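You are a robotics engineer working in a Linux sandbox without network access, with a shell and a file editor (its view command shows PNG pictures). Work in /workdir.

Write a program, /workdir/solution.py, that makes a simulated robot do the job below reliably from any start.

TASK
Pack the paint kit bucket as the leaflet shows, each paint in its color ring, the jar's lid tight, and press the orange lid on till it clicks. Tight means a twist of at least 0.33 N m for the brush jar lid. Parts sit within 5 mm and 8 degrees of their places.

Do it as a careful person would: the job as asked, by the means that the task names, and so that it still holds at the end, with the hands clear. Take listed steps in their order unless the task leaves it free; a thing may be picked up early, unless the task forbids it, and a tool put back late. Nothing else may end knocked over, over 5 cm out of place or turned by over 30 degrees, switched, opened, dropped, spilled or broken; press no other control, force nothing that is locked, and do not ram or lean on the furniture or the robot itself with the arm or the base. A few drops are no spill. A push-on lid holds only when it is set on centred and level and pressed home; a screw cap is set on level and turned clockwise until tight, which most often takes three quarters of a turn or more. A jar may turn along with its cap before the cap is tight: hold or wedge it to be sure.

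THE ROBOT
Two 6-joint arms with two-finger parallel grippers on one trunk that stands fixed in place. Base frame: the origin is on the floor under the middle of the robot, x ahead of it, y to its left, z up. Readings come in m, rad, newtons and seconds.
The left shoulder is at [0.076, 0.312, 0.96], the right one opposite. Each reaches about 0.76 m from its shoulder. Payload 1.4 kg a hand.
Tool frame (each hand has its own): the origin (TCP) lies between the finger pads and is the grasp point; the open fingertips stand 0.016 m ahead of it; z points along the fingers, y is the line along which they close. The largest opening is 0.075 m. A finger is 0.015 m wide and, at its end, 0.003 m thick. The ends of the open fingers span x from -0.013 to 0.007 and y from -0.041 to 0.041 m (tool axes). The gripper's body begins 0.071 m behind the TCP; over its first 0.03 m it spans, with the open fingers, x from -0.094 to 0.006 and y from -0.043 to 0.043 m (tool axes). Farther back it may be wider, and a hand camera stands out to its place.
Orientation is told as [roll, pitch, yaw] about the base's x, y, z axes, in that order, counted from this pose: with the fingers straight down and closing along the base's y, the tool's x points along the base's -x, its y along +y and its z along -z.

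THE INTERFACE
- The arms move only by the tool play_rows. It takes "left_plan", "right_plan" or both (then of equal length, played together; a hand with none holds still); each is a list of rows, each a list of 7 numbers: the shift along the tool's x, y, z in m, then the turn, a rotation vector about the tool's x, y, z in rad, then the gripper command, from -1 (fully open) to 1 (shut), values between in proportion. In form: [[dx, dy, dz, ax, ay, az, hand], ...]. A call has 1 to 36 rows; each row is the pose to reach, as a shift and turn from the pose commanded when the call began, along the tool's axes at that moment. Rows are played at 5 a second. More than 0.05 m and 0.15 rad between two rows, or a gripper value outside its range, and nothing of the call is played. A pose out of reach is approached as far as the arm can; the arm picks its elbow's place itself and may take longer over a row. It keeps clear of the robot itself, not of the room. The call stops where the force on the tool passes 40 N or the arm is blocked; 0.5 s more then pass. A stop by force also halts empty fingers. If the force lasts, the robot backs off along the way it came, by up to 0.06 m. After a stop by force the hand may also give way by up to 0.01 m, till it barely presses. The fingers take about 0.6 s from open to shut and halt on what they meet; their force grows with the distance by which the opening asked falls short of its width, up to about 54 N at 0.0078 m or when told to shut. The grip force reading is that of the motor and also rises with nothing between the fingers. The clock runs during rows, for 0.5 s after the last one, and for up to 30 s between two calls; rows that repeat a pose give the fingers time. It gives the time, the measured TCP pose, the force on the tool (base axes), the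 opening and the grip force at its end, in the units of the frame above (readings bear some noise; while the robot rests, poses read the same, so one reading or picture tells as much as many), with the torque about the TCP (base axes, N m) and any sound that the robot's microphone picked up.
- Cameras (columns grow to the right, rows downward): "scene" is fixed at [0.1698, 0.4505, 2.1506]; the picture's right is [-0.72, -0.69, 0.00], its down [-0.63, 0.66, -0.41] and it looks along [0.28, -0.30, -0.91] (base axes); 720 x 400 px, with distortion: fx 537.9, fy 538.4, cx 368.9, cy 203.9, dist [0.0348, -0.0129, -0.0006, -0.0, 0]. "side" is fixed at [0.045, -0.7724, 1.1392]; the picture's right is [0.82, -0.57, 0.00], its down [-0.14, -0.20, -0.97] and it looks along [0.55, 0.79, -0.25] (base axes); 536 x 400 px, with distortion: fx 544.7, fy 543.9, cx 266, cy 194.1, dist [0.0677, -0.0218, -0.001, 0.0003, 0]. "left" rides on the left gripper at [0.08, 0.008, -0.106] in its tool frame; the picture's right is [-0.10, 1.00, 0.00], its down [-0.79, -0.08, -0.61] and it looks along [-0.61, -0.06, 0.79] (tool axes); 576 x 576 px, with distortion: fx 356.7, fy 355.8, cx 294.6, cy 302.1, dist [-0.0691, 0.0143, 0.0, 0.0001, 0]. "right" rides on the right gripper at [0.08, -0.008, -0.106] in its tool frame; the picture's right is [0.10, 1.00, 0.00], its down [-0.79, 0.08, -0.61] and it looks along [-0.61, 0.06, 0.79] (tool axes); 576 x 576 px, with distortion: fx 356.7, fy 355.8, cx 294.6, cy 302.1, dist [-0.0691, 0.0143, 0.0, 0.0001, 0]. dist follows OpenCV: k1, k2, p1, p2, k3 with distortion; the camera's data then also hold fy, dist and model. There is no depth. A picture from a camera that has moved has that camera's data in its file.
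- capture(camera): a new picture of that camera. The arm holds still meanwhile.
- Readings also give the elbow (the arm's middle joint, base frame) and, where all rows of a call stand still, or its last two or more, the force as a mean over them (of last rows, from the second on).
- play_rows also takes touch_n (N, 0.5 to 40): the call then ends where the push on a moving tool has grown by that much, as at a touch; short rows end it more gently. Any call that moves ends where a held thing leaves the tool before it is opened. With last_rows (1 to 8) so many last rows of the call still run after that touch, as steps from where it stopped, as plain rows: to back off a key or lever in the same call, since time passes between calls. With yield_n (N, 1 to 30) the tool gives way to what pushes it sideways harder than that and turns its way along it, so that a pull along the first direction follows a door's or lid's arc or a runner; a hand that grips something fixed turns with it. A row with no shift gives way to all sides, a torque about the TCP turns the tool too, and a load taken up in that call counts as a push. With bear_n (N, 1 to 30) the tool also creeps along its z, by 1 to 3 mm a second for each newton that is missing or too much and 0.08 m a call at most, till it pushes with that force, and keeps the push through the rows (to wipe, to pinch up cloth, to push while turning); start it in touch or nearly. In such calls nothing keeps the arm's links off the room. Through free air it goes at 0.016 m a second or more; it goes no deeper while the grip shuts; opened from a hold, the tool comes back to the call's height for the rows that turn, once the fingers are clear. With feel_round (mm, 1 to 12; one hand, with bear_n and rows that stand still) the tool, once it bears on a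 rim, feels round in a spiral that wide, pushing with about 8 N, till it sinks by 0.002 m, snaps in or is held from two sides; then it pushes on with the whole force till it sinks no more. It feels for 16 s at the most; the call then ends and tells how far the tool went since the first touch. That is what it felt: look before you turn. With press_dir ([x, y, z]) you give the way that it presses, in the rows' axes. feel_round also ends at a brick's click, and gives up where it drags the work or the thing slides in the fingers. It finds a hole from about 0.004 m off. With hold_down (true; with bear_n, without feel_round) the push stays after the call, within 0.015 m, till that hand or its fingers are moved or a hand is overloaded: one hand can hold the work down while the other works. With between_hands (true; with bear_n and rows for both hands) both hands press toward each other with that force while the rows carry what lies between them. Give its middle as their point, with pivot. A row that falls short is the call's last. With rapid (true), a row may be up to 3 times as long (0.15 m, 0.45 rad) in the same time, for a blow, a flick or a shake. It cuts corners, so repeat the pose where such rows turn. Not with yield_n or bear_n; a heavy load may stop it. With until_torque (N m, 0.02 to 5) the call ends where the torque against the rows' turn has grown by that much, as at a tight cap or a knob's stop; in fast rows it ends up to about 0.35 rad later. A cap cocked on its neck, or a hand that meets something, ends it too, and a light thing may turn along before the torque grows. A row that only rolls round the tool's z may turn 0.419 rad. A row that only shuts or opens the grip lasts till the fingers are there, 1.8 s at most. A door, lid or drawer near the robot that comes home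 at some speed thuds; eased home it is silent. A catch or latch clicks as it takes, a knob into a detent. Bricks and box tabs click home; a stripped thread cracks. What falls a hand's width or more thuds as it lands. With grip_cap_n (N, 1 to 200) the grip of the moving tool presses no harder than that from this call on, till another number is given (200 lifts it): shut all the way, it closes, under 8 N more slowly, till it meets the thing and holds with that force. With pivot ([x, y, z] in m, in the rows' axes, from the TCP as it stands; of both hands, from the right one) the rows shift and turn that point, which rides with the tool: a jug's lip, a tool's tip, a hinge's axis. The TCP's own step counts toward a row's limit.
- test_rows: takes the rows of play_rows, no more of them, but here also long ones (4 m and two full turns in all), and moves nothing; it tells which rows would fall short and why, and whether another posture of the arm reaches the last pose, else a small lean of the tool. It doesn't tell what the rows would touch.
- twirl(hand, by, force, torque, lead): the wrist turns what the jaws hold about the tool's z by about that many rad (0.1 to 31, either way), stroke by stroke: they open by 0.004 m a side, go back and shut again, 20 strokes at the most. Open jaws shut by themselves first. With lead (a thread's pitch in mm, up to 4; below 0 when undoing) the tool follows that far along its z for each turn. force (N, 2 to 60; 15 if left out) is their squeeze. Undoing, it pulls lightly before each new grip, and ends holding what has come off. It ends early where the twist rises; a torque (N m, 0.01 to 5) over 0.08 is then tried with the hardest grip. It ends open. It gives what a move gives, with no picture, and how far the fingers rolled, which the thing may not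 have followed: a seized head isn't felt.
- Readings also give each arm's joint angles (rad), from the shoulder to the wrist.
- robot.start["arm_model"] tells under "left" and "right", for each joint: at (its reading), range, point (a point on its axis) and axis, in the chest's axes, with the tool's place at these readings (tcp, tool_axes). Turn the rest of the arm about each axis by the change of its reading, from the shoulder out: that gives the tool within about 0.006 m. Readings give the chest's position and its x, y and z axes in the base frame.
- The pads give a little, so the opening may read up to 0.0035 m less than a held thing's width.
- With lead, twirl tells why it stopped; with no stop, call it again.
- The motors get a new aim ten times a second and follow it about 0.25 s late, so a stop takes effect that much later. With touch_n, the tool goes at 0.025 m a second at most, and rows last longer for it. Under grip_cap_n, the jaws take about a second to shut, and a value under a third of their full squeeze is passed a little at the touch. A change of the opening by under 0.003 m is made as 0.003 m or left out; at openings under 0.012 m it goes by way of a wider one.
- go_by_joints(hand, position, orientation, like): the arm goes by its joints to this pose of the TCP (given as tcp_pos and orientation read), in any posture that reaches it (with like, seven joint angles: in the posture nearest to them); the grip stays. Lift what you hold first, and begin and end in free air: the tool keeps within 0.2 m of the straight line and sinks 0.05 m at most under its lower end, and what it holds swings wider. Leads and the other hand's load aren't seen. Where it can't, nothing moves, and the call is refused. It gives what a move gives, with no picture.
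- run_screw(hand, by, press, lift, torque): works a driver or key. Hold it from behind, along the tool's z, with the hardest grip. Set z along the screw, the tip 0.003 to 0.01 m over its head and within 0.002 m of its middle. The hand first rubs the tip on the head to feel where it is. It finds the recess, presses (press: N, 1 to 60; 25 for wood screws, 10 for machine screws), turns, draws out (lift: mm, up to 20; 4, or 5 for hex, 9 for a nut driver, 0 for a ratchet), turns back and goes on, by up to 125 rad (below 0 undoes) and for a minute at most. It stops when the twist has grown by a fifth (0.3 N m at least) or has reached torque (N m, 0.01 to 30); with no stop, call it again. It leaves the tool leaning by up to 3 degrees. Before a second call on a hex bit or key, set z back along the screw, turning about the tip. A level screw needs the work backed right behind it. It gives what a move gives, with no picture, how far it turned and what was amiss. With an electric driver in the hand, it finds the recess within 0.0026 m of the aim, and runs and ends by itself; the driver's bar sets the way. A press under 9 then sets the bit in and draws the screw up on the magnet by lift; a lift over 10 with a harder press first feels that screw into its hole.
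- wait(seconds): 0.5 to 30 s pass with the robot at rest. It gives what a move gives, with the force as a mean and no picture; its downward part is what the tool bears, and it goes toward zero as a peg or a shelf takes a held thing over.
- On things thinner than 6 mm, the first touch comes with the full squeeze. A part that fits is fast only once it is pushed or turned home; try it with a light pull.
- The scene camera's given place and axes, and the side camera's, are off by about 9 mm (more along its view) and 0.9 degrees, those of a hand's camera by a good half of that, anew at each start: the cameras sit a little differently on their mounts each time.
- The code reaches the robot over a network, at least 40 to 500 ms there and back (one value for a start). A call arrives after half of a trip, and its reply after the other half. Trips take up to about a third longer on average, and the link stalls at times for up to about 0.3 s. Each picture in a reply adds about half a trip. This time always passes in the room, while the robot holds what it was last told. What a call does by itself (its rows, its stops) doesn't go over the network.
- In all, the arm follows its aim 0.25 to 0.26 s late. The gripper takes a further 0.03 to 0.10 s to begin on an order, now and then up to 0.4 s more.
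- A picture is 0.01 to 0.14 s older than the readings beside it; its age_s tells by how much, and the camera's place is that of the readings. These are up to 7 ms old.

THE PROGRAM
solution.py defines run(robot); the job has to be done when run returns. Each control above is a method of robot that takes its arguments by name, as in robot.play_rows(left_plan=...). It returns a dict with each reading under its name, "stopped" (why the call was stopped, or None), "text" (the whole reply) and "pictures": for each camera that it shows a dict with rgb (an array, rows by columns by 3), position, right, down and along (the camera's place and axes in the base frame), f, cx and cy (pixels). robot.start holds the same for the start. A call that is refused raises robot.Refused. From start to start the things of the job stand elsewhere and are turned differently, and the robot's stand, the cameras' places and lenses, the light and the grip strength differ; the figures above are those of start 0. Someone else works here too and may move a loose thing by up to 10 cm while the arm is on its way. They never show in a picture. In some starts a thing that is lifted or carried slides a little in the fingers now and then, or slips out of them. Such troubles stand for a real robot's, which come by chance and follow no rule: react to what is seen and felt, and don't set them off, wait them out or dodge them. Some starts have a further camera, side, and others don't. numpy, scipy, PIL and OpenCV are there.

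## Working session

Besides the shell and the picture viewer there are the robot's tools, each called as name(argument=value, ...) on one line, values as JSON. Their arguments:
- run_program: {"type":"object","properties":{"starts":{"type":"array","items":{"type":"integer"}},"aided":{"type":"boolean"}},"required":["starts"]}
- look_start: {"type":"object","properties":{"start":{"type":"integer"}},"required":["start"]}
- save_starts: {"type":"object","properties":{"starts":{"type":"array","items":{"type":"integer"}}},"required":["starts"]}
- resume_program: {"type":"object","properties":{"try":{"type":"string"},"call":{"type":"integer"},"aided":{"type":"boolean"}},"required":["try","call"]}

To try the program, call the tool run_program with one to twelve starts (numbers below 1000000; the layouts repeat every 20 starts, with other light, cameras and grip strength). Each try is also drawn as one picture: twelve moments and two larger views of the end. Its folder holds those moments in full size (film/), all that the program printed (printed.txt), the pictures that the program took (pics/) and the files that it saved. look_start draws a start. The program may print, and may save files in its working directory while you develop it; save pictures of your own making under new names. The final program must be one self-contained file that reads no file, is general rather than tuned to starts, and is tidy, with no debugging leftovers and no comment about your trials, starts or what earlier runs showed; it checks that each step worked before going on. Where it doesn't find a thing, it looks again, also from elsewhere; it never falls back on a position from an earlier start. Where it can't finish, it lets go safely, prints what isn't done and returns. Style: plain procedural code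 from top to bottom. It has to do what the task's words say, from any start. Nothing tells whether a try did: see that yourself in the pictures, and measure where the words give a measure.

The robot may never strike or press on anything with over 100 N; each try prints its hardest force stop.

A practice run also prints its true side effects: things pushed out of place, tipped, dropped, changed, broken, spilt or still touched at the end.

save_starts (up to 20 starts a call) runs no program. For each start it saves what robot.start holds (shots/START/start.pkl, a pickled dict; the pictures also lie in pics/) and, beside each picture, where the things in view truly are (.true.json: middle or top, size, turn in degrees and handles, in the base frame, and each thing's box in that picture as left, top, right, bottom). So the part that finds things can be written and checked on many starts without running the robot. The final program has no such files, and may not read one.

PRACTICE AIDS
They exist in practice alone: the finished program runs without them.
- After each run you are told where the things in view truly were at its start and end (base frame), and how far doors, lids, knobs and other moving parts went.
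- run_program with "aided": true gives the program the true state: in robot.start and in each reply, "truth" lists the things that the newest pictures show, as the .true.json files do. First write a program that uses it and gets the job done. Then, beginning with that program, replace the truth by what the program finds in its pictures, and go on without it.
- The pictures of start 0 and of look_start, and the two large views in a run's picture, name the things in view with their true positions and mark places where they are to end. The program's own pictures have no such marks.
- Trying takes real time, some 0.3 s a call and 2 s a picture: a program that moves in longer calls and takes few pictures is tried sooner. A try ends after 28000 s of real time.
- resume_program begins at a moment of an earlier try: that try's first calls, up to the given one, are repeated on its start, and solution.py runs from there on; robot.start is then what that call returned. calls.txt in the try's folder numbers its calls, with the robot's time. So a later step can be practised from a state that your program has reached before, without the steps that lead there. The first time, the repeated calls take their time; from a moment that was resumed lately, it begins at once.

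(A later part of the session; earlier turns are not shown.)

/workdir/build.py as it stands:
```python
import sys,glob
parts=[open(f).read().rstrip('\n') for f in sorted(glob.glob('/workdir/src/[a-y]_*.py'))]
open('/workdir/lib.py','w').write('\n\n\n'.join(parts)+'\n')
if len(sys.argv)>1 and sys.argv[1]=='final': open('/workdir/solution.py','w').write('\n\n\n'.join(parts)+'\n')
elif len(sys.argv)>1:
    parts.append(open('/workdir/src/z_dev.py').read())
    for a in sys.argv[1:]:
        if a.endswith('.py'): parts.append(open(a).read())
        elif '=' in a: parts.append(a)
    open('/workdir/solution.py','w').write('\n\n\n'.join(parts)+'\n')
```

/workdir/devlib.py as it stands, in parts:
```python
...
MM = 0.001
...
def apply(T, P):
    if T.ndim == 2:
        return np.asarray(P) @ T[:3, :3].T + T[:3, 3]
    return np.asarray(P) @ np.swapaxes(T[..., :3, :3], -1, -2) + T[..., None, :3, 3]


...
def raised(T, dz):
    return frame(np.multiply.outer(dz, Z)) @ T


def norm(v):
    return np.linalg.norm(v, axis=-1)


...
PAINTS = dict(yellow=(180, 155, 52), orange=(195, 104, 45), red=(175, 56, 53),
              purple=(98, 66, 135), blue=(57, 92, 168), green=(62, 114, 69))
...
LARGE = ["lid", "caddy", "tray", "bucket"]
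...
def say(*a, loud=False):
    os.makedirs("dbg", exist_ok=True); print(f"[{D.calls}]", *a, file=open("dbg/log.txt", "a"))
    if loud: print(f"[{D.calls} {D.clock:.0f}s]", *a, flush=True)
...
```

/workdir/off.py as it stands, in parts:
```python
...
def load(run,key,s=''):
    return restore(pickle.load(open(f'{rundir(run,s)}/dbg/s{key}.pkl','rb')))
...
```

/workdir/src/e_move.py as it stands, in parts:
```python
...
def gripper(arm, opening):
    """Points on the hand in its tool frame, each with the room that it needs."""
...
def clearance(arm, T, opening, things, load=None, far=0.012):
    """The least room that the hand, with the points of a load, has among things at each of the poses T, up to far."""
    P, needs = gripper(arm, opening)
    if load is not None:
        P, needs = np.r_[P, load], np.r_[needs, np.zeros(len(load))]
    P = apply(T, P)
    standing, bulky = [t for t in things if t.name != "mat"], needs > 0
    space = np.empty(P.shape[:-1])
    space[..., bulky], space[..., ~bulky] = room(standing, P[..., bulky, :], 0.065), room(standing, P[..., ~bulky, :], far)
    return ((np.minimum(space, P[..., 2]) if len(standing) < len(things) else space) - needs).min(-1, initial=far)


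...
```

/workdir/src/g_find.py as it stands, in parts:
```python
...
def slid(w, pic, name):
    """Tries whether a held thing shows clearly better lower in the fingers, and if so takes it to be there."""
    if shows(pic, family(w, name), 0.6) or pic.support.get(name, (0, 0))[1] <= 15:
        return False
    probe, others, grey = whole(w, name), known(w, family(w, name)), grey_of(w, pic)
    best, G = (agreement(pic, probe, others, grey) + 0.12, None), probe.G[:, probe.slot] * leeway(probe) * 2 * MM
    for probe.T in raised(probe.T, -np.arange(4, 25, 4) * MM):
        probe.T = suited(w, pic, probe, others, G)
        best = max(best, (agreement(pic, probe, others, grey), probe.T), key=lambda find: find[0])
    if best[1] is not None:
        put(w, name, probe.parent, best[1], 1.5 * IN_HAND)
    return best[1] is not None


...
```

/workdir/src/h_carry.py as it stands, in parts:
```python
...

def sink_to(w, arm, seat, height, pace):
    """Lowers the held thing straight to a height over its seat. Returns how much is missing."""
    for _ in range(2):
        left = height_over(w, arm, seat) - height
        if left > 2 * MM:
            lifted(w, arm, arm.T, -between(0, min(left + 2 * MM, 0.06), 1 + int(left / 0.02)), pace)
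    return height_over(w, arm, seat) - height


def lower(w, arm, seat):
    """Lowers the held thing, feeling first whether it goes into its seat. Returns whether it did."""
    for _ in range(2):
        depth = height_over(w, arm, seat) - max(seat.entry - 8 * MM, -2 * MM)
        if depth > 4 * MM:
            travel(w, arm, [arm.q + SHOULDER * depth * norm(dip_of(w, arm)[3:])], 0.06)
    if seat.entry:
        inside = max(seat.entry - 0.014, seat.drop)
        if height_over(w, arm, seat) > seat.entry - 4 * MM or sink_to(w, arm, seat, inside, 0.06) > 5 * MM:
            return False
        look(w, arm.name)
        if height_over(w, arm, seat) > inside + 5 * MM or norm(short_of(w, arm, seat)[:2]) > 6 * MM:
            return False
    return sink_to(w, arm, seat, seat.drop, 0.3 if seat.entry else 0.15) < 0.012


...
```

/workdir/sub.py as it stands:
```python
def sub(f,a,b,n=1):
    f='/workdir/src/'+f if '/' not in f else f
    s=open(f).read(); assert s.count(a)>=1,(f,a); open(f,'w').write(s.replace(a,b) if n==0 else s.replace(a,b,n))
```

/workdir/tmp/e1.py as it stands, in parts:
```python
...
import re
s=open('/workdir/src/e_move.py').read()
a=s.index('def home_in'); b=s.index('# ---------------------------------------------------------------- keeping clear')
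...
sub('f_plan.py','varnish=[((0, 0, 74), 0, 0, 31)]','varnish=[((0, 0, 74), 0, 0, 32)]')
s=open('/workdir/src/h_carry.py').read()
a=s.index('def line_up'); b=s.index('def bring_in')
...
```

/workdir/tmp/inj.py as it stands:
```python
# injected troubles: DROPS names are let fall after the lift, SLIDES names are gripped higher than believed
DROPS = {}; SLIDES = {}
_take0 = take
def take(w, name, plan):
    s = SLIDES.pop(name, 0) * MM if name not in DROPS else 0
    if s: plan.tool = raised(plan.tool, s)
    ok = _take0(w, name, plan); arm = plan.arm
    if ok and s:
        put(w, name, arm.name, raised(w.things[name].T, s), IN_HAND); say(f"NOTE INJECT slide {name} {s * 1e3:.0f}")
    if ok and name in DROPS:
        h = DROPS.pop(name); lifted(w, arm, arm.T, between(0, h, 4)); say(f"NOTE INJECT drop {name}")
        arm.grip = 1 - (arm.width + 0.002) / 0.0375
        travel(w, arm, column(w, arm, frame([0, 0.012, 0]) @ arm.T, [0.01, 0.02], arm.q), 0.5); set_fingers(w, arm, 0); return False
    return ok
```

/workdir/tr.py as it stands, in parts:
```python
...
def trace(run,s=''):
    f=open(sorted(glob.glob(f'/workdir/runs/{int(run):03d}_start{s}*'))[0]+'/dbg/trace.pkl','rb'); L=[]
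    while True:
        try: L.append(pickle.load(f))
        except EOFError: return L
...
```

View /workdir/runs/051_start29/film.png

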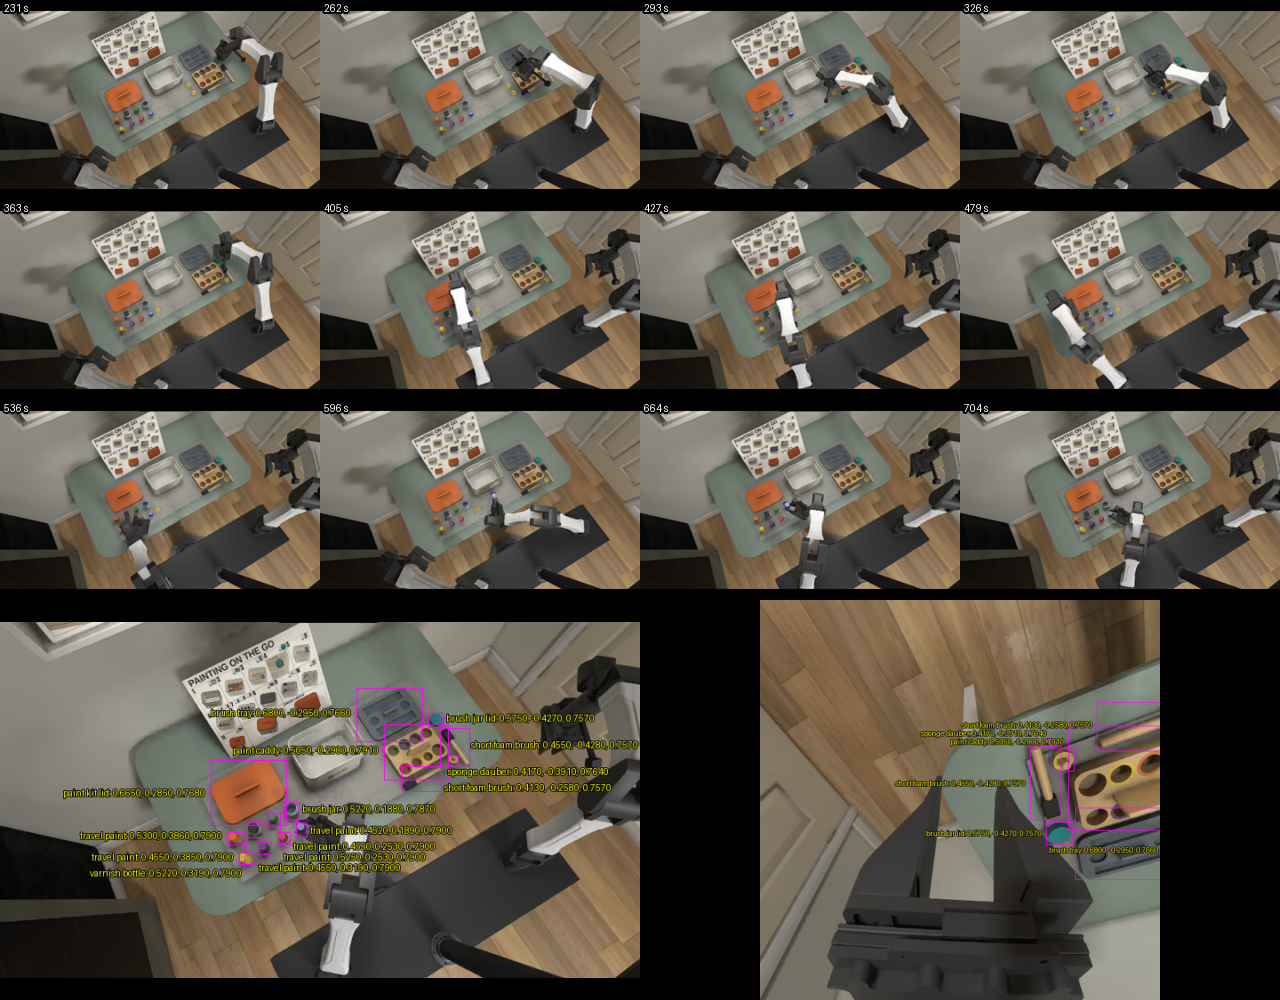

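```bash
cd /workdir && cat > tmp/t4.py <<'E'
import pickle,glob,numpy as np,collections
H=collections.defaultdict(list)
for d in sorted(glob.glob('runs/050_*')):
    f=open(d+'/dbg/trace.pkl','rb')
    while 1:
        try: r=pickle.load(f)
        except EOFError: break
        fz=r['reply'][r['hand']+'_ft_force']
        H[(r['holds'] or 'none').split()[0]].append((fz[2],np.linalg.norm(fz),d[-2:],r['call']))
for k,v in H.items():
    a=np.array([x[0] for x in v]); v.sort(reverse=True)
    print(k,len(a),np.percentile(a,[1,50,90,99]).round(1),(a>15).sum(),[(x[0],x[2],x[3]) for x in v[:4]])
E
python tmp/t4.py
```

```text
none 4097 [-2.8  0.5  2.2 10.8] 10 [(25.3, '35', 303), (22.4, '35', 301), (19.0, '35', 300), (17.6, '38', 300)]
brush 368 [-2.9  0.9  4.3  7.4] 0 [(11.1, '37', 677), (10.6, '37', 675), (8.0, '44', 639), (7.7, '40', 664)]
cap 254 [-2.1  0.8  3.6  8.8] 0 [(13.8, '44', 267), (11.5, '44', 266), (9.3, '44', 264), (8.4, '38', 281)]
dauber 375 [-2.6  0.8  2.5  5.1] 0 [(9.4, '33', 887), (5.6, '38', 724), (5.5, '41', 700), (5.4, '43', 787)]
bucket 101 [-4.4 -0.2  9.4 13. ] 0 [(15.0, '37', 161), (13.0, '36', 163), (11.3, '41', 150), (10.6, '35', 181)]
caddy 145 [-6.4 -1.5  1.2  3. ] 0 [(3.9, '42', 193), (3.1, '43', 189), (2.9, '41', 181), (2.7, '40', 191)]
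jar 665 [-3.   1.2  2.7  3.9] 0 [(14.4, '33', 376), (9.1, '33', 375), (5.5, '41', 213), (5.2, '42', 368)]
varnish 120 [-3.6  0.3  1.2  2.1] 0 [(2.2, '36', 405), (2.2, '36', 423), (1.6, '44', 407), (1.5, '43', 394)]
yellow 117 [-3.8  0.2  1.2  2. ] 0 [(3.8, '43', 434), (2.0, '34', 415), (2.0, '37', 422), (1.8, '43', 430)]
orange 117 [-3.6  0.6  1.5  2.7] 0 [(3.0, '43', 456), (2.7, '33', 464), (2.5, '43', 451), (2.1, '41', 446)]
red 128 [-3.9  0.6  2.8 12.8] 0 [(14.9, '35', 515), (13.0, '37', 484), (12.2, '36', 532), (11.8, '37', 485)]
purple 113 [-3.8  0.3  1.3  5.1] 0 [(7.5, '33', 519), (5.1, '44', 515), (4.7, '36', 558), (4.4, '36', 559)]
blue 111 [-3.7  0.5  2.   6.1] 0 [(6.5, '33', 558), (6.1, '33', 556), (5.8, '43', 560), (5.7, '39', 562)]
green 107 [-4.1  0.4  1.4  2. ] 0 [(2.4, '34', 546), (2.0, '39', 582), (1.9, '43', 585), (1.8, '42', 555)]
tray 453 [-4.   0.2  4.1  6.6] 0 [(10.9, '39', 718), (8.8, '39', 717), (7.2, '43', 654), (6.7, '33', 689)]
lid 208 [-3.6  0.7 18.7 24.8] 24 [(25.8, '33', 937), (25.6, '35', 835), (24.9, '44', 813), (23.5, '36', 877)]
```

```bash
cd /workdir && python - <<'E'
from sub import sub
sub('src/h_carry.py','''def sink_to(w, arm, seat, height, pace):''','''def pressing(w, arm):
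    return w.reply[arm.name + "_ft_force"][2] > 15


def sink_to(w, arm, seat, height, pace):''')
sub('src/h_carry.py','        if left > 2 * MM:\n','        if left > 2 * MM and not pressing(w, arm):\n')
sub('src/h_carry.py','        if depth > 4 * MM:\n','        if depth > 4 * MM and not pressing(w, arm):\n')
sub('src/e_move.py','''    P, needs = gripper(arm, opening)
    if load is not None:
        P, needs = np.r_[P, load], np.r_[needs, np.zeros(len(load))]
    P = apply(T, P)
''','''    P, needs = gripper(arm, opening)
    floor = 0.15 * np.clip(-P[:, 2], 0, 0.08)
    if load is not None:
        P, needs, floor = np.r_[P, load], np.pad(needs, (0, len(load))), np.pad(floor, (0, len(load)))
    P = apply(T, P)
''')
sub('src/e_move.py','np.minimum(space, P[..., 2]) if','np.minimum(space, P[..., 2] - floor) if')
sub('src/g_find.py','''shows clearly better lower in the fingers''','''shows clearly better lower or higher in the fingers''')
sub('src/g_find.py','raised(probe.T, -np.arange(4, 25, 4) * MM)','raised(probe.T, np.r_[-24:0:4, 4:25:4] * MM)')
E
cat tmp/s3.py | head -40
```

```text
from off import *
import devlib as L, re
for n in (143,144):
    w,pic=loadpic(46,n,'32'); L.take_picture=lambda w,c:pic; p=L._look(w,pic.camera); t=time.time(); r=perched(w,p,'green'); print(n,r,true_of(w,'green')[0]-true_of(w,'caddy')[0],time.time()-t)
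# false positives of perched
for st in ('22','23','25','26','29','30','21'):
    d=rundir(46,st); prev=None; cur=None; o=''
    for l in open(d+'/dbg/log.txt'):
        m=re.search(r'\] set (.*) w [\d.]+ on (\w+)',l)
        if m: cur=m.groups()
        m=re.search(r'look (\d+) ',l)
        if m: prev=int(m.group(1))
        if 'set_down -> True' in l and cur[1] in ('caddy','tray'):
            w,pic=loadpic(46,prev,st); L.take_picture=lambda w,c:pic; p=L._look(w,pic.camera)
            o+=f"{cur[0][:4]} {matched(p.support,[cur[0]]):.2f}{'!!!' if perched(w,p,cur[0]) else ''}, "
    print(st,o,flush=True)
for n in (188,189,190,191,195):
    w,pic=loadpic(46,n,'24'); L.take_picture=lambda w,c:pic; p=L._look(w,pic.camera); t=time.time(); mat=w.things['mat']
    s,T=search(w,p,'bucket',mat.T[:2,3],np.abs(mat.T[:2,:2])@mat.high[:2]); print(n,p.camera,round(s,2),T is not None and (T[:2,3]*1e3,yaw_of(T)/DEG),round(time.time()-t))
print([ (e['name'],e['centre'],e['yaw']) for e in (D.truth['things'] if isinstance(D.truth,dict) else D.truth) if 'tray' in e['name']], node_of(w,'base',w.x)[0][:3,3])
```

```bash
cd /workdir && cat > tmp/a3.py <<'E'
_new_world = new_world
def new_world(robot):
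    g = np.random.default_rng(int(abs(robot.start["left_tcp_pos"][0] * 1e4 + robot.start["right_tcp_pos"][1] * 1e7)))
    bottles = list(g.permutation(["varnish", "jar", *PAINTS])); rest = list(g.permutation(["bucket", "caddy", "tray", "lid", "cap", "brush 1", "brush 2", "dauber 1"]))
    DROPS.update({str(bottles[0]): 0.11, str(rest[0]): 0.1})
    SLIDES.update({str(n): float(g.uniform(5, 10)) for n in bottles[1:3]})
    SLIDES.update({str(n): float(g.uniform(6, 12)) if n in LARGE else float(g.uniform(3, 5)) for n in rest[1:4]})
    say("NOTE plan", DROPS, SLIDES)
    return _new_world(robot)
E
python build.py dev VERB=1 tmp/inj.py tmp/a3.py
```

```text
(no output)
```

run_program(starts=[45,46,47,48,49,50,51,52,53,54,55,56], aided=true)

```text
start 45: the program ran to its end; ended at 1852 s after 819 calls; force stops 0; side effects: none; picture: runs/052_start45/film.png
truly, at the start (base frame, m): paint caddy middle [0.505, -0.29, 0.791], turned -90.0 degrees; travel paint middle [0.455, 0.253, 0.79], turned -16.0 degrees; travel paint middle [0.525, 0.385, 0.79], turned 95.0 degrees; travel paint middle [0.455, 0.385, 0.79], turned -90.0 degrees; travel paint middle [0.525, 0.253, 0.79], turned 169.0 degrees; travel paint middle [0.455, 0.187, 0.79], turned 21.0 degrees; travel paint middle [0.455, 0.319, 0.79], turned -53.0 degrees; varnish bottle middle [0.525, 0.319, 0.79], turned -10.0 degrees; brush jar middle [0.525, 0.187, 0.787], turned -90.0 degrees; brush tray middle [0.68, -0.295, 0.766], turned -90.0 degrees; short foam brush middle [0.445, -0.01, 0.757], turned -90.0 degrees; sponge dauber middle [0.45, -0.14, 0.764], turned -90.0 degrees; short foam brush middle [0.5, -0.01, 0.757], turned -90.0 degrees; sponge dauber middle [0.515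, -0.14, 0.764], turned -90.0 degrees; brush jar lid middle [0.455, 0.13, 0.757], turned -90.0 degrees; paint kit lid middle [0.665, 0.285, 0.768], turned -90.0 degrees
truly, at the end (base frame, m): paint caddy middle [0.458, -0.024, 0.795], turned -92.0 degrees; travel paint middle [0.42, 0.046, 0.798], turned 60.0 degrees; travel paint middle [0.42, 0.001, 0.798], turned -12.0 degrees; travel paint middle [0.42, -0.046, 0.798], turned 165.0 degrees; travel paint middle [0.498, 0.044, 0.798], turned -178.0 degrees; travel paint middle [0.498, -0.002, 0.798], turned -5.0 degrees; travel paint middle [0.496, -0.047, 0.798], turned -99.0 degrees; varnish bottle middle [0.494, -0.091, 0.798], turned -58.0 degrees; brush jar middle [0.42, -0.092, 0.795], turned -164.0 degrees; brush tray middle [0.457, -0.022, 0.864], turned -92.0 degrees; short foam brush middle [0.409, -0.022, 0.859], turned -92.0 degrees; sponge dauber middle [0.453, -0.088, 0.866], turned -97.0 degrees; short foam brush middle [0.502, -0.024, 0.859], turned -92.0 degrees; sponge dauber middle [0.458, 0.045, 0.866], turned 162.0 degrees; brush jar lid middle [0.42, -0.092, 0.829], turned 8.0 degrees; paint kit lid middle [0.457, -0.023, 0.893], turned -92.0 degrees
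the jar's lid is tight: 0.62 N m
[819 1852s] END real 2845

start 46: the program ran to its end; ended at 2096 s after 1007 calls; force stops 0; side effects: none; picture: runs/052_start46/film.png
truly, at the start (base frame, m): paint caddy middle [0.505, -0.29, 0.791], turned -90.0 degrees; travel paint middle [0.455, 0.253, 0.79], turned -16.0 degrees; travel paint middle [0.525, 0.385, 0.79], turned 95.0 degrees; travel paint middle [0.455, 0.385, 0.79], turned -90.0 degrees; travel paint middle [0.525, 0.253, 0.79], turned 169.0 degrees; travel paint middle [0.455, 0.187, 0.79], turned 21.0 degrees; travel paint middle [0.455, 0.319, 0.79], turned -53.0 degrees; varnish bottle middle [0.525, 0.319, 0.79], turned -10.0 degrees; brush jar middle [0.525, 0.187, 0.787], turned -90.0 degrees; brush tray middle [0.68, -0.295, 0.766], turned -90.0 degrees; short foam brush middle [0.445, -0.01, 0.757], turned -90.0 degrees; sponge dauber middle [0.45, -0.14, 0.764], turned -90.0 degrees; short foam brush middle [0.5, -0.01, 0.757], turned -90.0 degrees; sponge dauber middle [0.515, -0.14, 0.764], turned -90.0 degrees; brush jar lid middle [0.455, 0.13, 0.757], turned -90.0 degrees; paint kit lid middle [0.665, 0.285, 0.768], turned -90.0 degrees
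truly, at the end (base frame, m): paint caddy middle [0.448, -0.034, 0.795], turned -93.0 degrees; travel paint middle [0.412, 0.038, 0.798], turned -109.0 degrees; travel paint middle [0.41, -0.008, 0.798], turned -18.0 degrees; travel paint middle [0.408, -0.054, 0.798], turned 160.0 degrees; travel paint middle [0.49, 0.032, 0.798], turned 177.0 degrees; travel paint middle [0.487, -0.013, 0.798], turned -34.0 degrees; travel paint middle [0.486, -0.058, 0.798], turned -101.0 degrees; varnish bottle middle [0.482, -0.104, 0.798], turned -57.0 degrees; brush jar middle [0.408, -0.102, 0.795], turned -164.0 degrees; brush tray middle [0.449, -0.033, 0.864], turned -92.0 degrees; short foam brush middle [0.404, -0.032, 0.863], turned -92.0 degrees; sponge dauber middle [0.45, 0.035, 0.866], turned 146.0 degrees; short foam brush middle [0.494, -0.036, 0.859], turned -93.0 degrees; sponge dauber middle [0.446, -0.101, 0.866], turned -165.0 degrees; brush jar lid middle [0.408, -0.102, 0.829], turned 130.0 degrees; paint kit lid middle [0.449, -0.034, 0.893], turned -92.0 degrees
the jar's lid is tight: 0.61 N m
[1007 2096s] END real 2996

start 47: the program ran to its end; ended at 1147 s after 513 calls; force stops 4, the hardest at 47 N; side effects: none; picture: runs/052_start47/film.png
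truly, at the start (base frame, m): paint caddy middle [0.505, -0.29, 0.791], turned -90.0 degrees; travel paint middle [0.455, 0.253, 0.79], turned -16.0 degrees; travel paint middle [0.525, 0.385, 0.79], turned 95.0 degrees; travel paint middle [0.455, 0.385, 0.79], turned -90.0 degrees; travel paint middle [0.525, 0.253, 0.79], turned 169.0 degrees; travel paint middle [0.455, 0.187, 0.79], turned 21.0 degrees; travel paint middle [0.455, 0.319, 0.79], turned -53.0 degrees; varnish bottle middle [0.525, 0.319, 0.79], turned -10.0 degrees; brush jar middle [0.525, 0.187, 0.787], turned -90.0 degrees; brush tray middle [0.68, -0.295, 0.766], turned -90.0 degrees; short foam brush middle [0.445, -0.01, 0.757], turned -90.0 degrees; sponge dauber middle [0.45, -0.14, 0.764], turned -90.0 degrees; short foam brush middle [0.5, -0.01, 0.757], turned -90.0 degrees; sponge dauber middle [0.515, -0.14, 0.764], turned -90.0 degrees; brush jar lid middle [0.455, 0.13, 0.757], turned -90.0 degrees; paint kit lid middle [0.665, 0.285, 0.768], turned -90.0 degrees
truly, at the end (base frame, m): paint caddy middle [0.534, -0.389, 0.795], turned -91.0 degrees; travel paint middle [0.455, 0.253, 0.79], turned -16.0 degrees; travel paint middle [0.525, 0.385, 0.79], turned 95.0 degrees; travel paint middle [0.455, 0.385, 0.79], turned -90.0 degrees; travel paint middle [0.525, 0.253, 0.79], turned 169.0 degrees; travel paint middle [0.455, 0.187, 0.79], turned 21.0 degrees; travel paint middle [0.455, 0.319, 0.79], turned -53.0 degrees; varnish bottle middle [0.525, 0.319, 0.79], turned -10.0 degrees; brush jar middle [0.498, -0.457, 0.795], turned -165.0 degrees; brush tray middle [0.75, -0.322, 0.766], turned -99.0 degrees; short foam brush middle [0.396, -0.328, 0.756], turned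 -82.0 degrees; sponge dauber middle [0.639, -0.114, 0.764], turned -21.0 degrees; short foam brush middle [0.432, -0.471, 0.753], turned 143.0 degrees; sponge dauber middle [0.416, 0.143, 0.764], turned -115.0 degrees; brush jar lid middle [0.498, -0.457, 0.831], turned -69.0 degrees; paint kit lid middle [0.665, 0.285, 0.768], turned -90.0 degrees
trying again, as the cap could not be brought to its place
olution.py", line 1428, in hunt
    raise RuntimeError(f"the {name} was not found")
RuntimeError: the cap was not found

[513 1146s] END real 2302

start 48: the program ran to its end; ended at 1773 s after 855 calls; force stops 0; side effects: none; picture: runs/052_start48/film.png
truly, at the start (base frame, m): paint caddy middle [0.505, -0.29, 0.791], turned -90.0 degrees; travel paint middle [0.455, 0.253, 0.79], turned -16.0 degrees; travel paint middle [0.525, 0.385, 0.79], turned 95.0 degrees; travel paint middle [0.455, 0.385, 0.79], turned -90.0 degrees; travel paint middle [0.525, 0.253, 0.79], turned 169.0 degrees; travel paint middle [0.455, 0.187, 0.79], turned 21.0 degrees; travel paint middle [0.455, 0.319, 0.79], turned -53.0 degrees; varnish bottle middle [0.525, 0.319, 0.79], turned -10.0 degrees; brush jar middle [0.525, 0.187, 0.787], turned -90.0 degrees; brush tray middle [0.68, -0.295, 0.766], turned -90.0 degrees; short foam brush middle [0.445, -0.01, 0.757], turned -90.0 degrees; sponge dauber middle [0.45, -0.14, 0.764], turned -90.0 degrees; short foam brush middle [0.5, -0.01, 0.757], turned -90.0 degrees; sponge dauber middle [0.515, -0.14, 0.764], turned -90.0 degrees; brush jar lid middle [0.455, 0.13, 0.757], turned -90.0 degrees; paint kit lid middle [0.665, 0.285, 0.768], turned -90.0 degrees
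truly, at the end (base frame, m): paint caddy middle [0.462, -0.025, 0.795], turned -90.0 degrees; travel paint middle [0.422, 0.045, 0.798], turned -105.0 degrees; travel paint middle [0.423, 0.0, 0.798], turned -14.0 degrees; travel paint middle [0.422, -0.046, 0.798], turned 161.0 degrees; travel paint middle [0.501, 0.044, 0.798], turned -176.0 degrees; travel paint middle [0.501, -0.002, 0.798], turned -6.0 degrees; travel paint middle [0.501, -0.047, 0.798], turned -99.0 degrees; varnish bottle middle [0.499, -0.093, 0.798], turned -51.0 degrees; brush jar middle [0.427, -0.093, 0.795], turned -136.0 degrees; brush tray middle [0.462, -0.025, 0.864], turned -90.0 degrees; short foam brush middle [0.507, -0.027, 0.859], turned -90.0 degrees; sponge dauber middle [0.46, -0.092, 0.866], turned -95.0 degrees; short foam brush middle [0.415, -0.027, 0.859], turned -90.0 degrees; sponge dauber middle [0.461, 0.04, 0.866], turned -42.0 degrees; brush jar lid middle [0.427, -0.093, 0.829], turned -156.0 degrees; paint kit lid middle [0.462, -0.025, 0.893], turned -90.0 degrees
the jar's lid is tight: 0.61 N m
[855 1773s] END real 2738

start 49: the program ran to its end; ended at 1692 s after 748 calls; force stops 0; side effects: none; picture: runs/052_start49/film.png
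truly, at the start (base frame, m): paint caddy middle [0.505, -0.29, 0.791], turned -90.0 degrees; travel paint middle [0.455, 0.253, 0.79], turned -16.0 degrees; travel paint middle [0.525, 0.385, 0.79], turned 95.0 degrees; travel paint middle [0.455, 0.385, 0.79], turned -90.0 degrees; travel paint middle [0.525, 0.253, 0.79], turned 169.0 degrees; travel paint middle [0.455, 0.187, 0.79], turned 21.0 degrees; travel paint middle [0.455, 0.319, 0.79], turned -53.0 degrees; varnish bottle middle [0.525, 0.319, 0.79], turned -10.0 degrees; brush jar middle [0.525, 0.187, 0.787], turned -90.0 degrees; brush tray middle [0.68, -0.295, 0.766], turned -90.0 degrees; short foam brush middle [0.445, -0.01, 0.757], turned -90.0 degrees; sponge dauber middle [0.45, -0.14, 0.764], turned -90.0 degrees; short foam brush middle [0.5, -0.01, 0.757], turned -90.0 degrees; sponge dauber middle [0.515, -0.14, 0.764], turned -90.0 degrees; brush jar lid middle [0.455, 0.13, 0.757], turned -90.0 degrees; paint kit lid middle [0.665, 0.285, 0.768], turned -90.0 degrees
truly, at the end (base frame, m): paint caddy middle [0.448, -0.033, 0.795], turned -92.0 degrees; travel paint middle [0.41, 0.038, 0.798], turned -89.0 degrees; travel paint middle [0.408, -0.008, 0.798], turned 165.0 degrees; travel paint middle [0.408, -0.054, 0.798], turned 151.0 degrees; travel paint middle [0.555, 0.274, 0.771], turned 104.0 degrees; travel paint middle [0.487, -0.01, 0.798], turned -56.0 degrees; travel paint middle [0.485, -0.057, 0.798], turned -104.0 degrees; varnish bottle middle [0.483, -0.102, 0.798], turned -78.0 degrees; brush jar middle [0.409, -0.1, 0.795], turned 175.0 degrees; brush tray middle [0.68, -0.295, 0.766], turned -90.0 degrees; short foam brush middle [0.455, -0.429, 0.757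], turned 179.0 degrees; sponge dauber middle [0.412, -0.183, 0.764], turned -82.0 degrees; short foam brush middle [0.413, -0.324, 0.757], turned -91.0 degrees; sponge dauber middle [0.424, 0.141, 0.764], turned -28.0 degrees; brush jar lid middle [0.409, -0.1, 0.829], turned -47.0 degrees; paint kit lid middle [0.665, 0.285, 0.768], turned -90.0 degrees
the jar's lid is tight: 0.67 N m
trying again, as the green could not be brought to its place
trying again, as the green could not be brought to its place
RuntimeError(f"the {name} could not be brought to its place")
RuntimeError: the green could not be brought to its place

[748 1692s] END real 2770

start 50: the program ran to its end; ended at 1651 s after 827 calls; force stops 0; side effects: none; picture: runs/052_start50/film.png
truly, at the start (base frame, m): paint caddy middle [0.505, -0.29, 0.791], turned -90.0 degrees; travel paint middle [0.455, 0.253, 0.79], turned -16.0 degrees; travel paint middle [0.525, 0.385, 0.79], turned 95.0 degrees; travel paint middle [0.455, 0.385, 0.79], turned -90.0 degrees; travel paint middle [0.525, 0.253, 0.79], turned 169.0 degrees; travel paint middle [0.455, 0.187, 0.79], turned 21.0 degrees; travel paint middle [0.455, 0.319, 0.79], turned -53.0 degrees; varnish bottle middle [0.525, 0.319, 0.79], turned -10.0 degrees; brush jar middle [0.525, 0.187, 0.787], turned -90.0 degrees; brush tray middle [0.68, -0.295, 0.766], turned -90.0 degrees; short foam brush middle [0.445, -0.01, 0.757], turned -90.0 degrees; sponge dauber middle [0.45, -0.14, 0.764], turned -90.0 degrees; short foam brush middle [0.5, -0.01, 0.757], turned -90.0 degrees; sponge dauber middle [0.515, -0.14, 0.764], turned -90.0 degrees; brush jar lid middle [0.455, 0.13, 0.757], turned -90.0 degrees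; paint kit lid middle [0.665, 0.285, 0.768], turned -90.0 degrees
truly, at the end (base frame, m): paint caddy middle [0.456, -0.017, 0.795], turned -88.0 degrees; travel paint middle [0.413, 0.05, 0.798], turned 61.0 degrees; travel paint middle [0.416, 0.005, 0.798], turned -5.0 degrees; travel paint middle [0.418, -0.041, 0.798], turned 160.0 degrees; travel paint middle [0.491, 0.054, 0.798], turned -174.0 degrees; travel paint middle [0.493, 0.008, 0.798], turned -1.0 degrees; travel paint middle [0.495, -0.038, 0.798], turned -96.0 degrees; varnish bottle middle [0.496, -0.083, 0.798], turned -54.0 degrees; brush jar middle [0.423, -0.086, 0.795], turned 176.0 degrees; brush tray middle [0.455, -0.016, 0.864], turned -88.0 degrees; short foam brush middle [0.41, -0.02, 0.859], turned -88.0 degrees; sponge dauber middle [0.451, 0.049, 0.866], turned -85.0 degrees; short foam brush middle [0.502, -0.017, 0.859], turned -88.0 degrees; sponge dauber middle [0.458, -0.083, 0.866], turned -178.0 degrees; brush jar lid middle [0.423, -0.086, 0.828], turned -53.0 degrees; paint kit lid middle [0.456, -0.016, 0.893], turned -88.0 degrees
the jar's lid is tight: 0.60 N m
[827 1651s] END real 2583

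start 51: the program ran to its end; ended at 1648 s after 855 calls; force stops 0; side effects: none; picture: runs/052_start51/film.png
truly, at the start (base frame, m): paint caddy middle [0.505, -0.29, 0.791], turned -90.0 degrees; travel paint middle [0.455, 0.253, 0.79], turned -16.0 degrees; travel paint middle [0.525, 0.385, 0.79], turned 95.0 degrees; travel paint middle [0.455, 0.385, 0.79], turned -90.0 degrees; travel paint middle [0.525, 0.253, 0.79], turned 169.0 degrees; travel paint middle [0.455, 0.187, 0.79], turned 21.0 degrees; travel paint middle [0.455, 0.319, 0.79], turned -53.0 degrees; varnish bottle middle [0.525, 0.319, 0.79], turned -10.0 degrees; brush jar middle [0.525, 0.187, 0.787], turned -90.0 degrees; brush tray middle [0.68, -0.295, 0.766], turned -90.0 degrees; short foam brush middle [0.445, -0.01, 0.757], turned -90.0 degrees; sponge dauber middle [0.45, -0.14, 0.764], turned -90.0 degrees; short foam brush middle [0.5, -0.01, 0.757], turned -90.0 degrees; sponge dauber middle [0.515, -0.14, 0.764], turned -90.0 degrees; brush jar lid middle [0.455, 0.13, 0.757], turned -90.0 degrees; paint kit lid middle [0.665, 0.285, 0.768], turned -90.0 degrees
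truly, at the end (base frame, m): paint caddy middle [0.473, -0.033, 0.795], turned -91.0 degrees; travel paint middle [0.434, 0.037, 0.798], turned 59.0 degrees; travel paint middle [0.434, -0.008, 0.798], turned -11.0 degrees; travel paint middle [0.433, -0.054, 0.798], turned 170.0 degrees; travel paint middle [0.512, 0.036, 0.798], turned -177.0 degrees; travel paint middle [0.512, -0.01, 0.798], turned -10.0 degrees; travel paint middle [0.51, -0.056, 0.798], turned -100.0 degrees; varnish bottle middle [0.509, -0.102, 0.798], turned -59.0 degrees; brush jar middle [0.436, -0.1, 0.795], turned 169.0 degrees; brush tray middle [0.473, -0.031, 0.864], turned -91.0 degrees; short foam brush middle [0.426, -0.032, 0.859], turned -91.0 degrees; sponge dauber middle [0.47, -0.098, 0.866], turned 95.0 degrees; short foam brush middle [0.517, -0.031, 0.859], turned -91.0 degrees; sponge dauber middle [0.472, 0.036, 0.866], turned -17.0 degrees; brush jar lid middle [0.436, -0.1, 0.829], turned -174.0 degrees; paint kit lid middle [0.473, -0.031, 0.893], turned -91.0 degrees
the jar's lid is tight: 0.61 N m
[855 1648s] END real 2670

start 52: the program ran to its end; ended at 1930 s after 974 calls; force stops 0; side effects: none; picture: runs/052_start52/film.png
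truly, at the start (base frame, m): paint caddy middle [0.505, -0.29, 0.791], turned -90.0 degrees; travel paint middle [0.455, 0.253, 0.79], turned -16.0 degrees; travel paint middle [0.525, 0.385, 0.79], turned 95.0 degrees; travel paint middle [0.455, 0.385, 0.79], turned -90.0 degrees; travel paint middle [0.525, 0.253, 0.79], turned 169.0 degrees; travel paint middle [0.455, 0.187, 0.79], turned 21.0 degrees; travel paint middle [0.455, 0.319, 0.79], turned -53.0 degrees; varnish bottle middle [0.525, 0.319, 0.79], turned -10.0 degrees; brush jar middle [0.525, 0.187, 0.787], turned -90.0 degrees; brush tray middle [0.68, -0.295, 0.766], turned -90.0 degrees; short foam brush middle [0.445, -0.01, 0.757], turned -90.0 degrees; sponge dauber middle [0.45, -0.14, 0.764], turned -90.0 degrees; short foam brush middle [0.5, -0.01, 0.757], turned -90.0 degrees; sponge dauber middle [0.515, -0.14, 0.764], turned -90.0 degrees; brush jar lid middle [0.455, 0.13, 0.757], turned -90.0 degrees; paint kit lid middle [0.665, 0.285, 0.768], turned -90.0 degrees
truly, at the end (base frame, m): paint caddy middle [0.452, -0.029, 0.795], turned -95.0 degrees; travel paint middle [0.418, 0.044, 0.798], turned -105.0 degrees; travel paint middle [0.414, -0.002, 0.798], turned -8.0 degrees; travel paint middle [0.411, -0.048, 0.798], turned 166.0 degrees; travel paint middle [0.496, 0.036, 0.798], turned -178.0 degrees; travel paint middle [0.492, -0.01, 0.798], turned -5.0 degrees; travel paint middle [0.487, -0.055, 0.798], turned -107.0 degrees; varnish bottle middle [0.484, -0.101, 0.798], turned -61.0 degrees; brush jar middle [0.409, -0.095, 0.795], turned -166.0 degrees; brush tray middle [0.451, -0.031, 0.864], turned -94.0 degrees; short foam brush middle [0.404, -0.029,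 0.859], turned -95.0 degrees; sponge dauber middle [0.455, 0.037, 0.866], turned 172.0 degrees; short foam brush middle [0.496, -0.036, 0.859], turned -95.0 degrees; sponge dauber middle [0.444, -0.097, 0.866], turned -10.0 degrees; brush jar lid middle [0.409, -0.095, 0.828], turned 35.0 degrees; paint kit lid middle [0.452, -0.03, 0.893], turned -94.0 degrees
the jar's lid is tight: 0.63 N m
trying again, as the tray could not be brought to its place
[974 1930s] END real 3035

start 53: the program ran to its end; ended at 1574 s after 809 calls; force stops 0; side effects: none; picture: runs/052_start53/film.png
truly, at the start (base frame, m): paint caddy middle [0.505, -0.29, 0.791], turned -90.0 degrees; travel paint middle [0.455, 0.253, 0.79], turned -16.0 degrees; travel paint middle [0.525, 0.385, 0.79], turned 95.0 degrees; travel paint middle [0.455, 0.385, 0.79], turned -90.0 degrees; travel paint middle [0.525, 0.253, 0.79], turned 169.0 degrees; travel paint middle [0.455, 0.187, 0.79], turned 21.0 degrees; travel paint middle [0.455, 0.319, 0.79], turned -53.0 degrees; varnish bottle middle [0.525, 0.319, 0.79], turned -10.0 degrees; brush jar middle [0.525, 0.187, 0.787], turned -90.0 degrees; brush tray middle [0.68, -0.295, 0.766], turned -90.0 degrees; short foam brush middle [0.445, -0.01, 0.757], turned -90.0 degrees; sponge dauber middle [0.45, -0.14, 0.764], turned -90.0 degrees; short foam brush middle [0.5, -0.01, 0.757], turned -90.0 degrees; sponge dauber middle [0.515, -0.14, 0.764], turned -90.0 degrees; brush jar lid middle [0.455, 0.13, 0.757], turned -90.0 degrees; paint kit lid middle [0.665, 0.285, 0.768], turned -90.0 degrees
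truly, at the end (base frame, m): paint caddy middle [0.456, -0.036, 0.795], turned -92.0 degrees; travel paint middle [0.419, 0.035, 0.798], turned 53.0 degrees; travel paint middle [0.417, -0.012, 0.798], turned -161.0 degrees; travel paint middle [0.415, -0.057, 0.798], turned 168.0 degrees; travel paint middle [0.496, 0.032, 0.798], turned -173.0 degrees; travel paint middle [0.494, -0.014, 0.798], turned -12.0 degrees; travel paint middle [0.493, -0.06, 0.798], turned -101.0 degrees; varnish bottle middle [0.49, -0.106, 0.798], turned -86.0 degrees; brush jar middle [0.418, -0.104, 0.795], turned -133.0 degrees; brush tray middle [0.455, -0.035, 0.864], turned -92.0 degrees; short foam brush middle [0.408, -0.036, 0.859], turned -92.0 degrees; sponge dauber middle [0.456, 0.03, 0.866], turned 45.0 degrees; short foam brush middle [0.499, -0.038, 0.859], turned -92.0 degrees; sponge dauber middle [0.452, -0.102, 0.866], turned -28.0 degrees; brush jar lid middle [0.418, -0.104, 0.829], turned -52.0 degrees; paint kit lid middle [0.455, -0.035, 0.893], turned -92.0 degrees
the jar's lid is tight: 0.61 N m
[809 1574s] END real 2493

start 54: the program ran to its end; ended at 2214 s after 1051 calls; force stops 0; side effects: none; picture: runs/052_start54/film.png
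truly, at the start (base frame, m): paint caddy middle [0.505, -0.29, 0.791], turned -90.0 degrees; travel paint middle [0.455, 0.253, 0.79], turned -16.0 degrees; travel paint middle [0.525, 0.385, 0.79], turned 95.0 degrees; travel paint middle [0.455, 0.385, 0.79], turned -90.0 degrees; travel paint middle [0.525, 0.253, 0.79], turned 169.0 degrees; travel paint middle [0.455, 0.187, 0.79], turned 21.0 degrees; travel paint middle [0.455, 0.319, 0.79], turned -53.0 degrees; varnish bottle middle [0.525, 0.319, 0.79], turned -10.0 degrees; brush jar middle [0.525, 0.187, 0.787], turned -90.0 degrees; brush tray middle [0.68, -0.295, 0.766], turned -90.0 degrees; short foam brush middle [0.445, -0.01, 0.757], turned -90.0 degrees; sponge dauber middle [0.45, -0.14, 0.764], turned -90.0 degrees; short foam brush middle [0.5, -0.01, 0.757], turned -90.0 degrees; sponge dauber middle [0.515, -0.14, 0.764], turned -90.0 degrees; brush jar lid middle [0.455, 0.13, 0.757], turned -90.0 degrees; paint kit lid middle [0.665, 0.285, 0.768], turned -90.0 degrees
truly, at the end (base frame, m): paint caddy middle [0.475, -0.03, 0.795], turned -92.0 degrees; travel paint middle [0.438, 0.041, 0.798], turned -110.0 degrees; travel paint middle [0.436, -0.005, 0.798], turned -14.0 degrees; travel paint middle [0.435, -0.051, 0.798], turned 177.0 degrees; travel paint middle [0.516, 0.037, 0.798], turned -178.0 degrees; travel paint middle [0.514, -0.009, 0.798], turned -10.0 degrees; travel paint middle [0.513, -0.054, 0.798], turned -106.0 degrees; varnish bottle middle [0.51, -0.099, 0.798], turned -73.0 degrees; brush jar middle [0.435, -0.097, 0.795], turned -168.0 degrees; brush tray middle [0.477, -0.03, 0.864], turned -91.0 degrees; short foam brush middle [0.522, -0.033,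 0.859], turned -91.0 degrees; sponge dauber middle [0.475, -0.097, 0.866], turned 105.0 degrees; short foam brush middle [0.431, -0.029, 0.859], turned -91.0 degrees; sponge dauber middle [0.477, 0.037, 0.866], turned -30.0 degrees; brush jar lid middle [0.435, -0.097, 0.828], turned 169.0 degrees; paint kit lid middle [0.476, -0.03, 0.893], turned -92.0 degrees
the jar's lid is tight: 0.62 N m
[1051 2214s] END real 3362

start 55: the program ran to its end; ended at 1935 s after 891 calls; force stops 0; side effects: none; picture: runs/052_start55/film.png
truly, at the start (base frame, m): paint caddy middle [0.505, -0.29, 0.791], turned -90.0 degrees; travel paint middle [0.455, 0.253, 0.79], turned -16.0 degrees; travel paint middle [0.525, 0.385, 0.79], turned 95.0 degrees; travel paint middle [0.455, 0.385, 0.79], turned -90.0 degrees; travel paint middle [0.525, 0.253, 0.79], turned 169.0 degrees; travel paint middle [0.455, 0.187, 0.79], turned 21.0 degrees; travel paint middle [0.455, 0.319, 0.79], turned -53.0 degrees; varnish bottle middle [0.525, 0.319, 0.79], turned -10.0 degrees; brush jar middle [0.525, 0.187, 0.787], turned -90.0 degrees; brush tray middle [0.68, -0.295, 0.766], turned -90.0 degrees; short foam brush middle [0.445, -0.01, 0.757], turned -90.0 degrees; sponge dauber middle [0.45, -0.14, 0.764], turned -90.0 degrees; short foam brush middle [0.5, -0.01, 0.757], turned -90.0 degrees; sponge dauber middle [0.515, -0.14, 0.764], turned -90.0 degrees; brush jar lid middle [0.455, 0.13, 0.757], turned -90.0 degrees; paint kit lid middle [0.665, 0.285, 0.768], turned -90.0 degrees
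truly, at the end (base frame, m): paint caddy middle [0.454, -0.034, 0.795], turned -92.0 degrees; travel paint middle [0.417, 0.037, 0.798], turned -103.0 degrees; travel paint middle [0.415, -0.009, 0.798], turned -13.0 degrees; travel paint middle [0.414, -0.055, 0.798], turned 167.0 degrees; travel paint middle [0.494, 0.034, 0.798], turned -177.0 degrees; travel paint middle [0.493, -0.012, 0.798], turned -10.0 degrees; travel paint middle [0.491, -0.058, 0.798], turned -96.0 degrees; varnish bottle middle [0.489, -0.103, 0.798], turned -52.0 degrees; brush jar middle [0.416, -0.101, 0.795], turned -167.0 degrees; brush tray middle [0.454, -0.034, 0.864], turned -91.0 degrees; short foam brush middle [0.5, -0.037, 0.859], turned -89.0 degrees; sponge dauber middle [0.451, -0.1, 0.866], turned -96.0 degrees; short foam brush middle [0.407, -0.036, 0.859], turned -91.0 degrees; sponge dauber middle [0.454, 0.033, 0.866], turned -165.0 degrees; brush jar lid middle [0.416, -0.101, 0.828], turned 27.0 degrees; paint kit lid middle [0.455, -0.034, 0.893], turned -91.0 degrees
the jar's lid is tight: 0.61 N m
[891 1935s] END real 2808

start 56: the program ran to its end; ended at 1612 s after 822 calls; force stops 0; side effects: none; picture: runs/052_start56/film.png
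truly, at the start (base frame, m): paint caddy middle [0.505, -0.29, 0.791], turned -90.0 degrees; travel paint middle [0.455, 0.253, 0.79], turned -16.0 degrees; travel paint middle [0.525, 0.385, 0.79], turned 95.0 degrees; travel paint middle [0.455, 0.385, 0.79], turned -90.0 degrees; travel paint middle [0.525, 0.253, 0.79], turned 169.0 degrees; travel paint middle [0.455, 0.187, 0.79], turned 21.0 degrees; travel paint middle [0.455, 0.319, 0.79], turned -53.0 degrees; varnish bottle middle [0.525, 0.319, 0.79], turned -10.0 degrees; brush jar middle [0.525, 0.187, 0.787], turned -90.0 degrees; brush tray middle [0.68, -0.295, 0.766], turned -90.0 degrees; short foam brush middle [0.445, -0.01, 0.757], turned -90.0 degrees; sponge dauber middle [0.45, -0.14, 0.764], turned -90.0 degrees; short foam brush middle [0.5, -0.01, 0.757], turned -90.0 degrees; sponge dauber middle [0.515, -0.14, 0.764], turned -90.0 degrees; brush jar lid middle [0.455, 0.13, 0.757], turned -90.0 degrees; paint kit lid middle [0.665, 0.285, 0.768], turned -90.0 degrees
truly, at the end (base frame, m): paint caddy middle [0.473, -0.021, 0.795], turned -90.0 degrees; travel paint middle [0.435, 0.047, 0.798], turned -111.0 degrees; travel paint middle [0.434, 0.003, 0.798], turned -9.0 degrees; travel paint middle [0.434, -0.044, 0.798], turned 162.0 degrees; travel paint middle [0.511, 0.047, 0.798], turned 179.0 degrees; travel paint middle [0.512, 0.002, 0.798], turned -15.0 degrees; travel paint middle [0.511, -0.044, 0.798], turned -99.0 degrees; varnish bottle middle [0.512, -0.09, 0.798], turned -86.0 degrees; brush jar middle [0.439, -0.09, 0.795], turned -130.0 degrees; brush tray middle [0.472, -0.021, 0.864], turned -90.0 degrees; short foam brush middle [0.518, -0.022, 0.859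], turned -89.0 degrees; sponge dauber middle [0.472, -0.088, 0.866], turned 89.0 degrees; short foam brush middle [0.426, -0.024, 0.859], turned -89.0 degrees; sponge dauber middle [0.472, 0.046, 0.866], turned 148.0 degrees; brush jar lid middle [0.439, -0.09, 0.829], turned -141.0 degrees; paint kit lid middle [0.473, -0.021, 0.893], turned -90.0 degrees
the jar's lid is tight: 0.62 N m
[822 1612s] END real 2725
```

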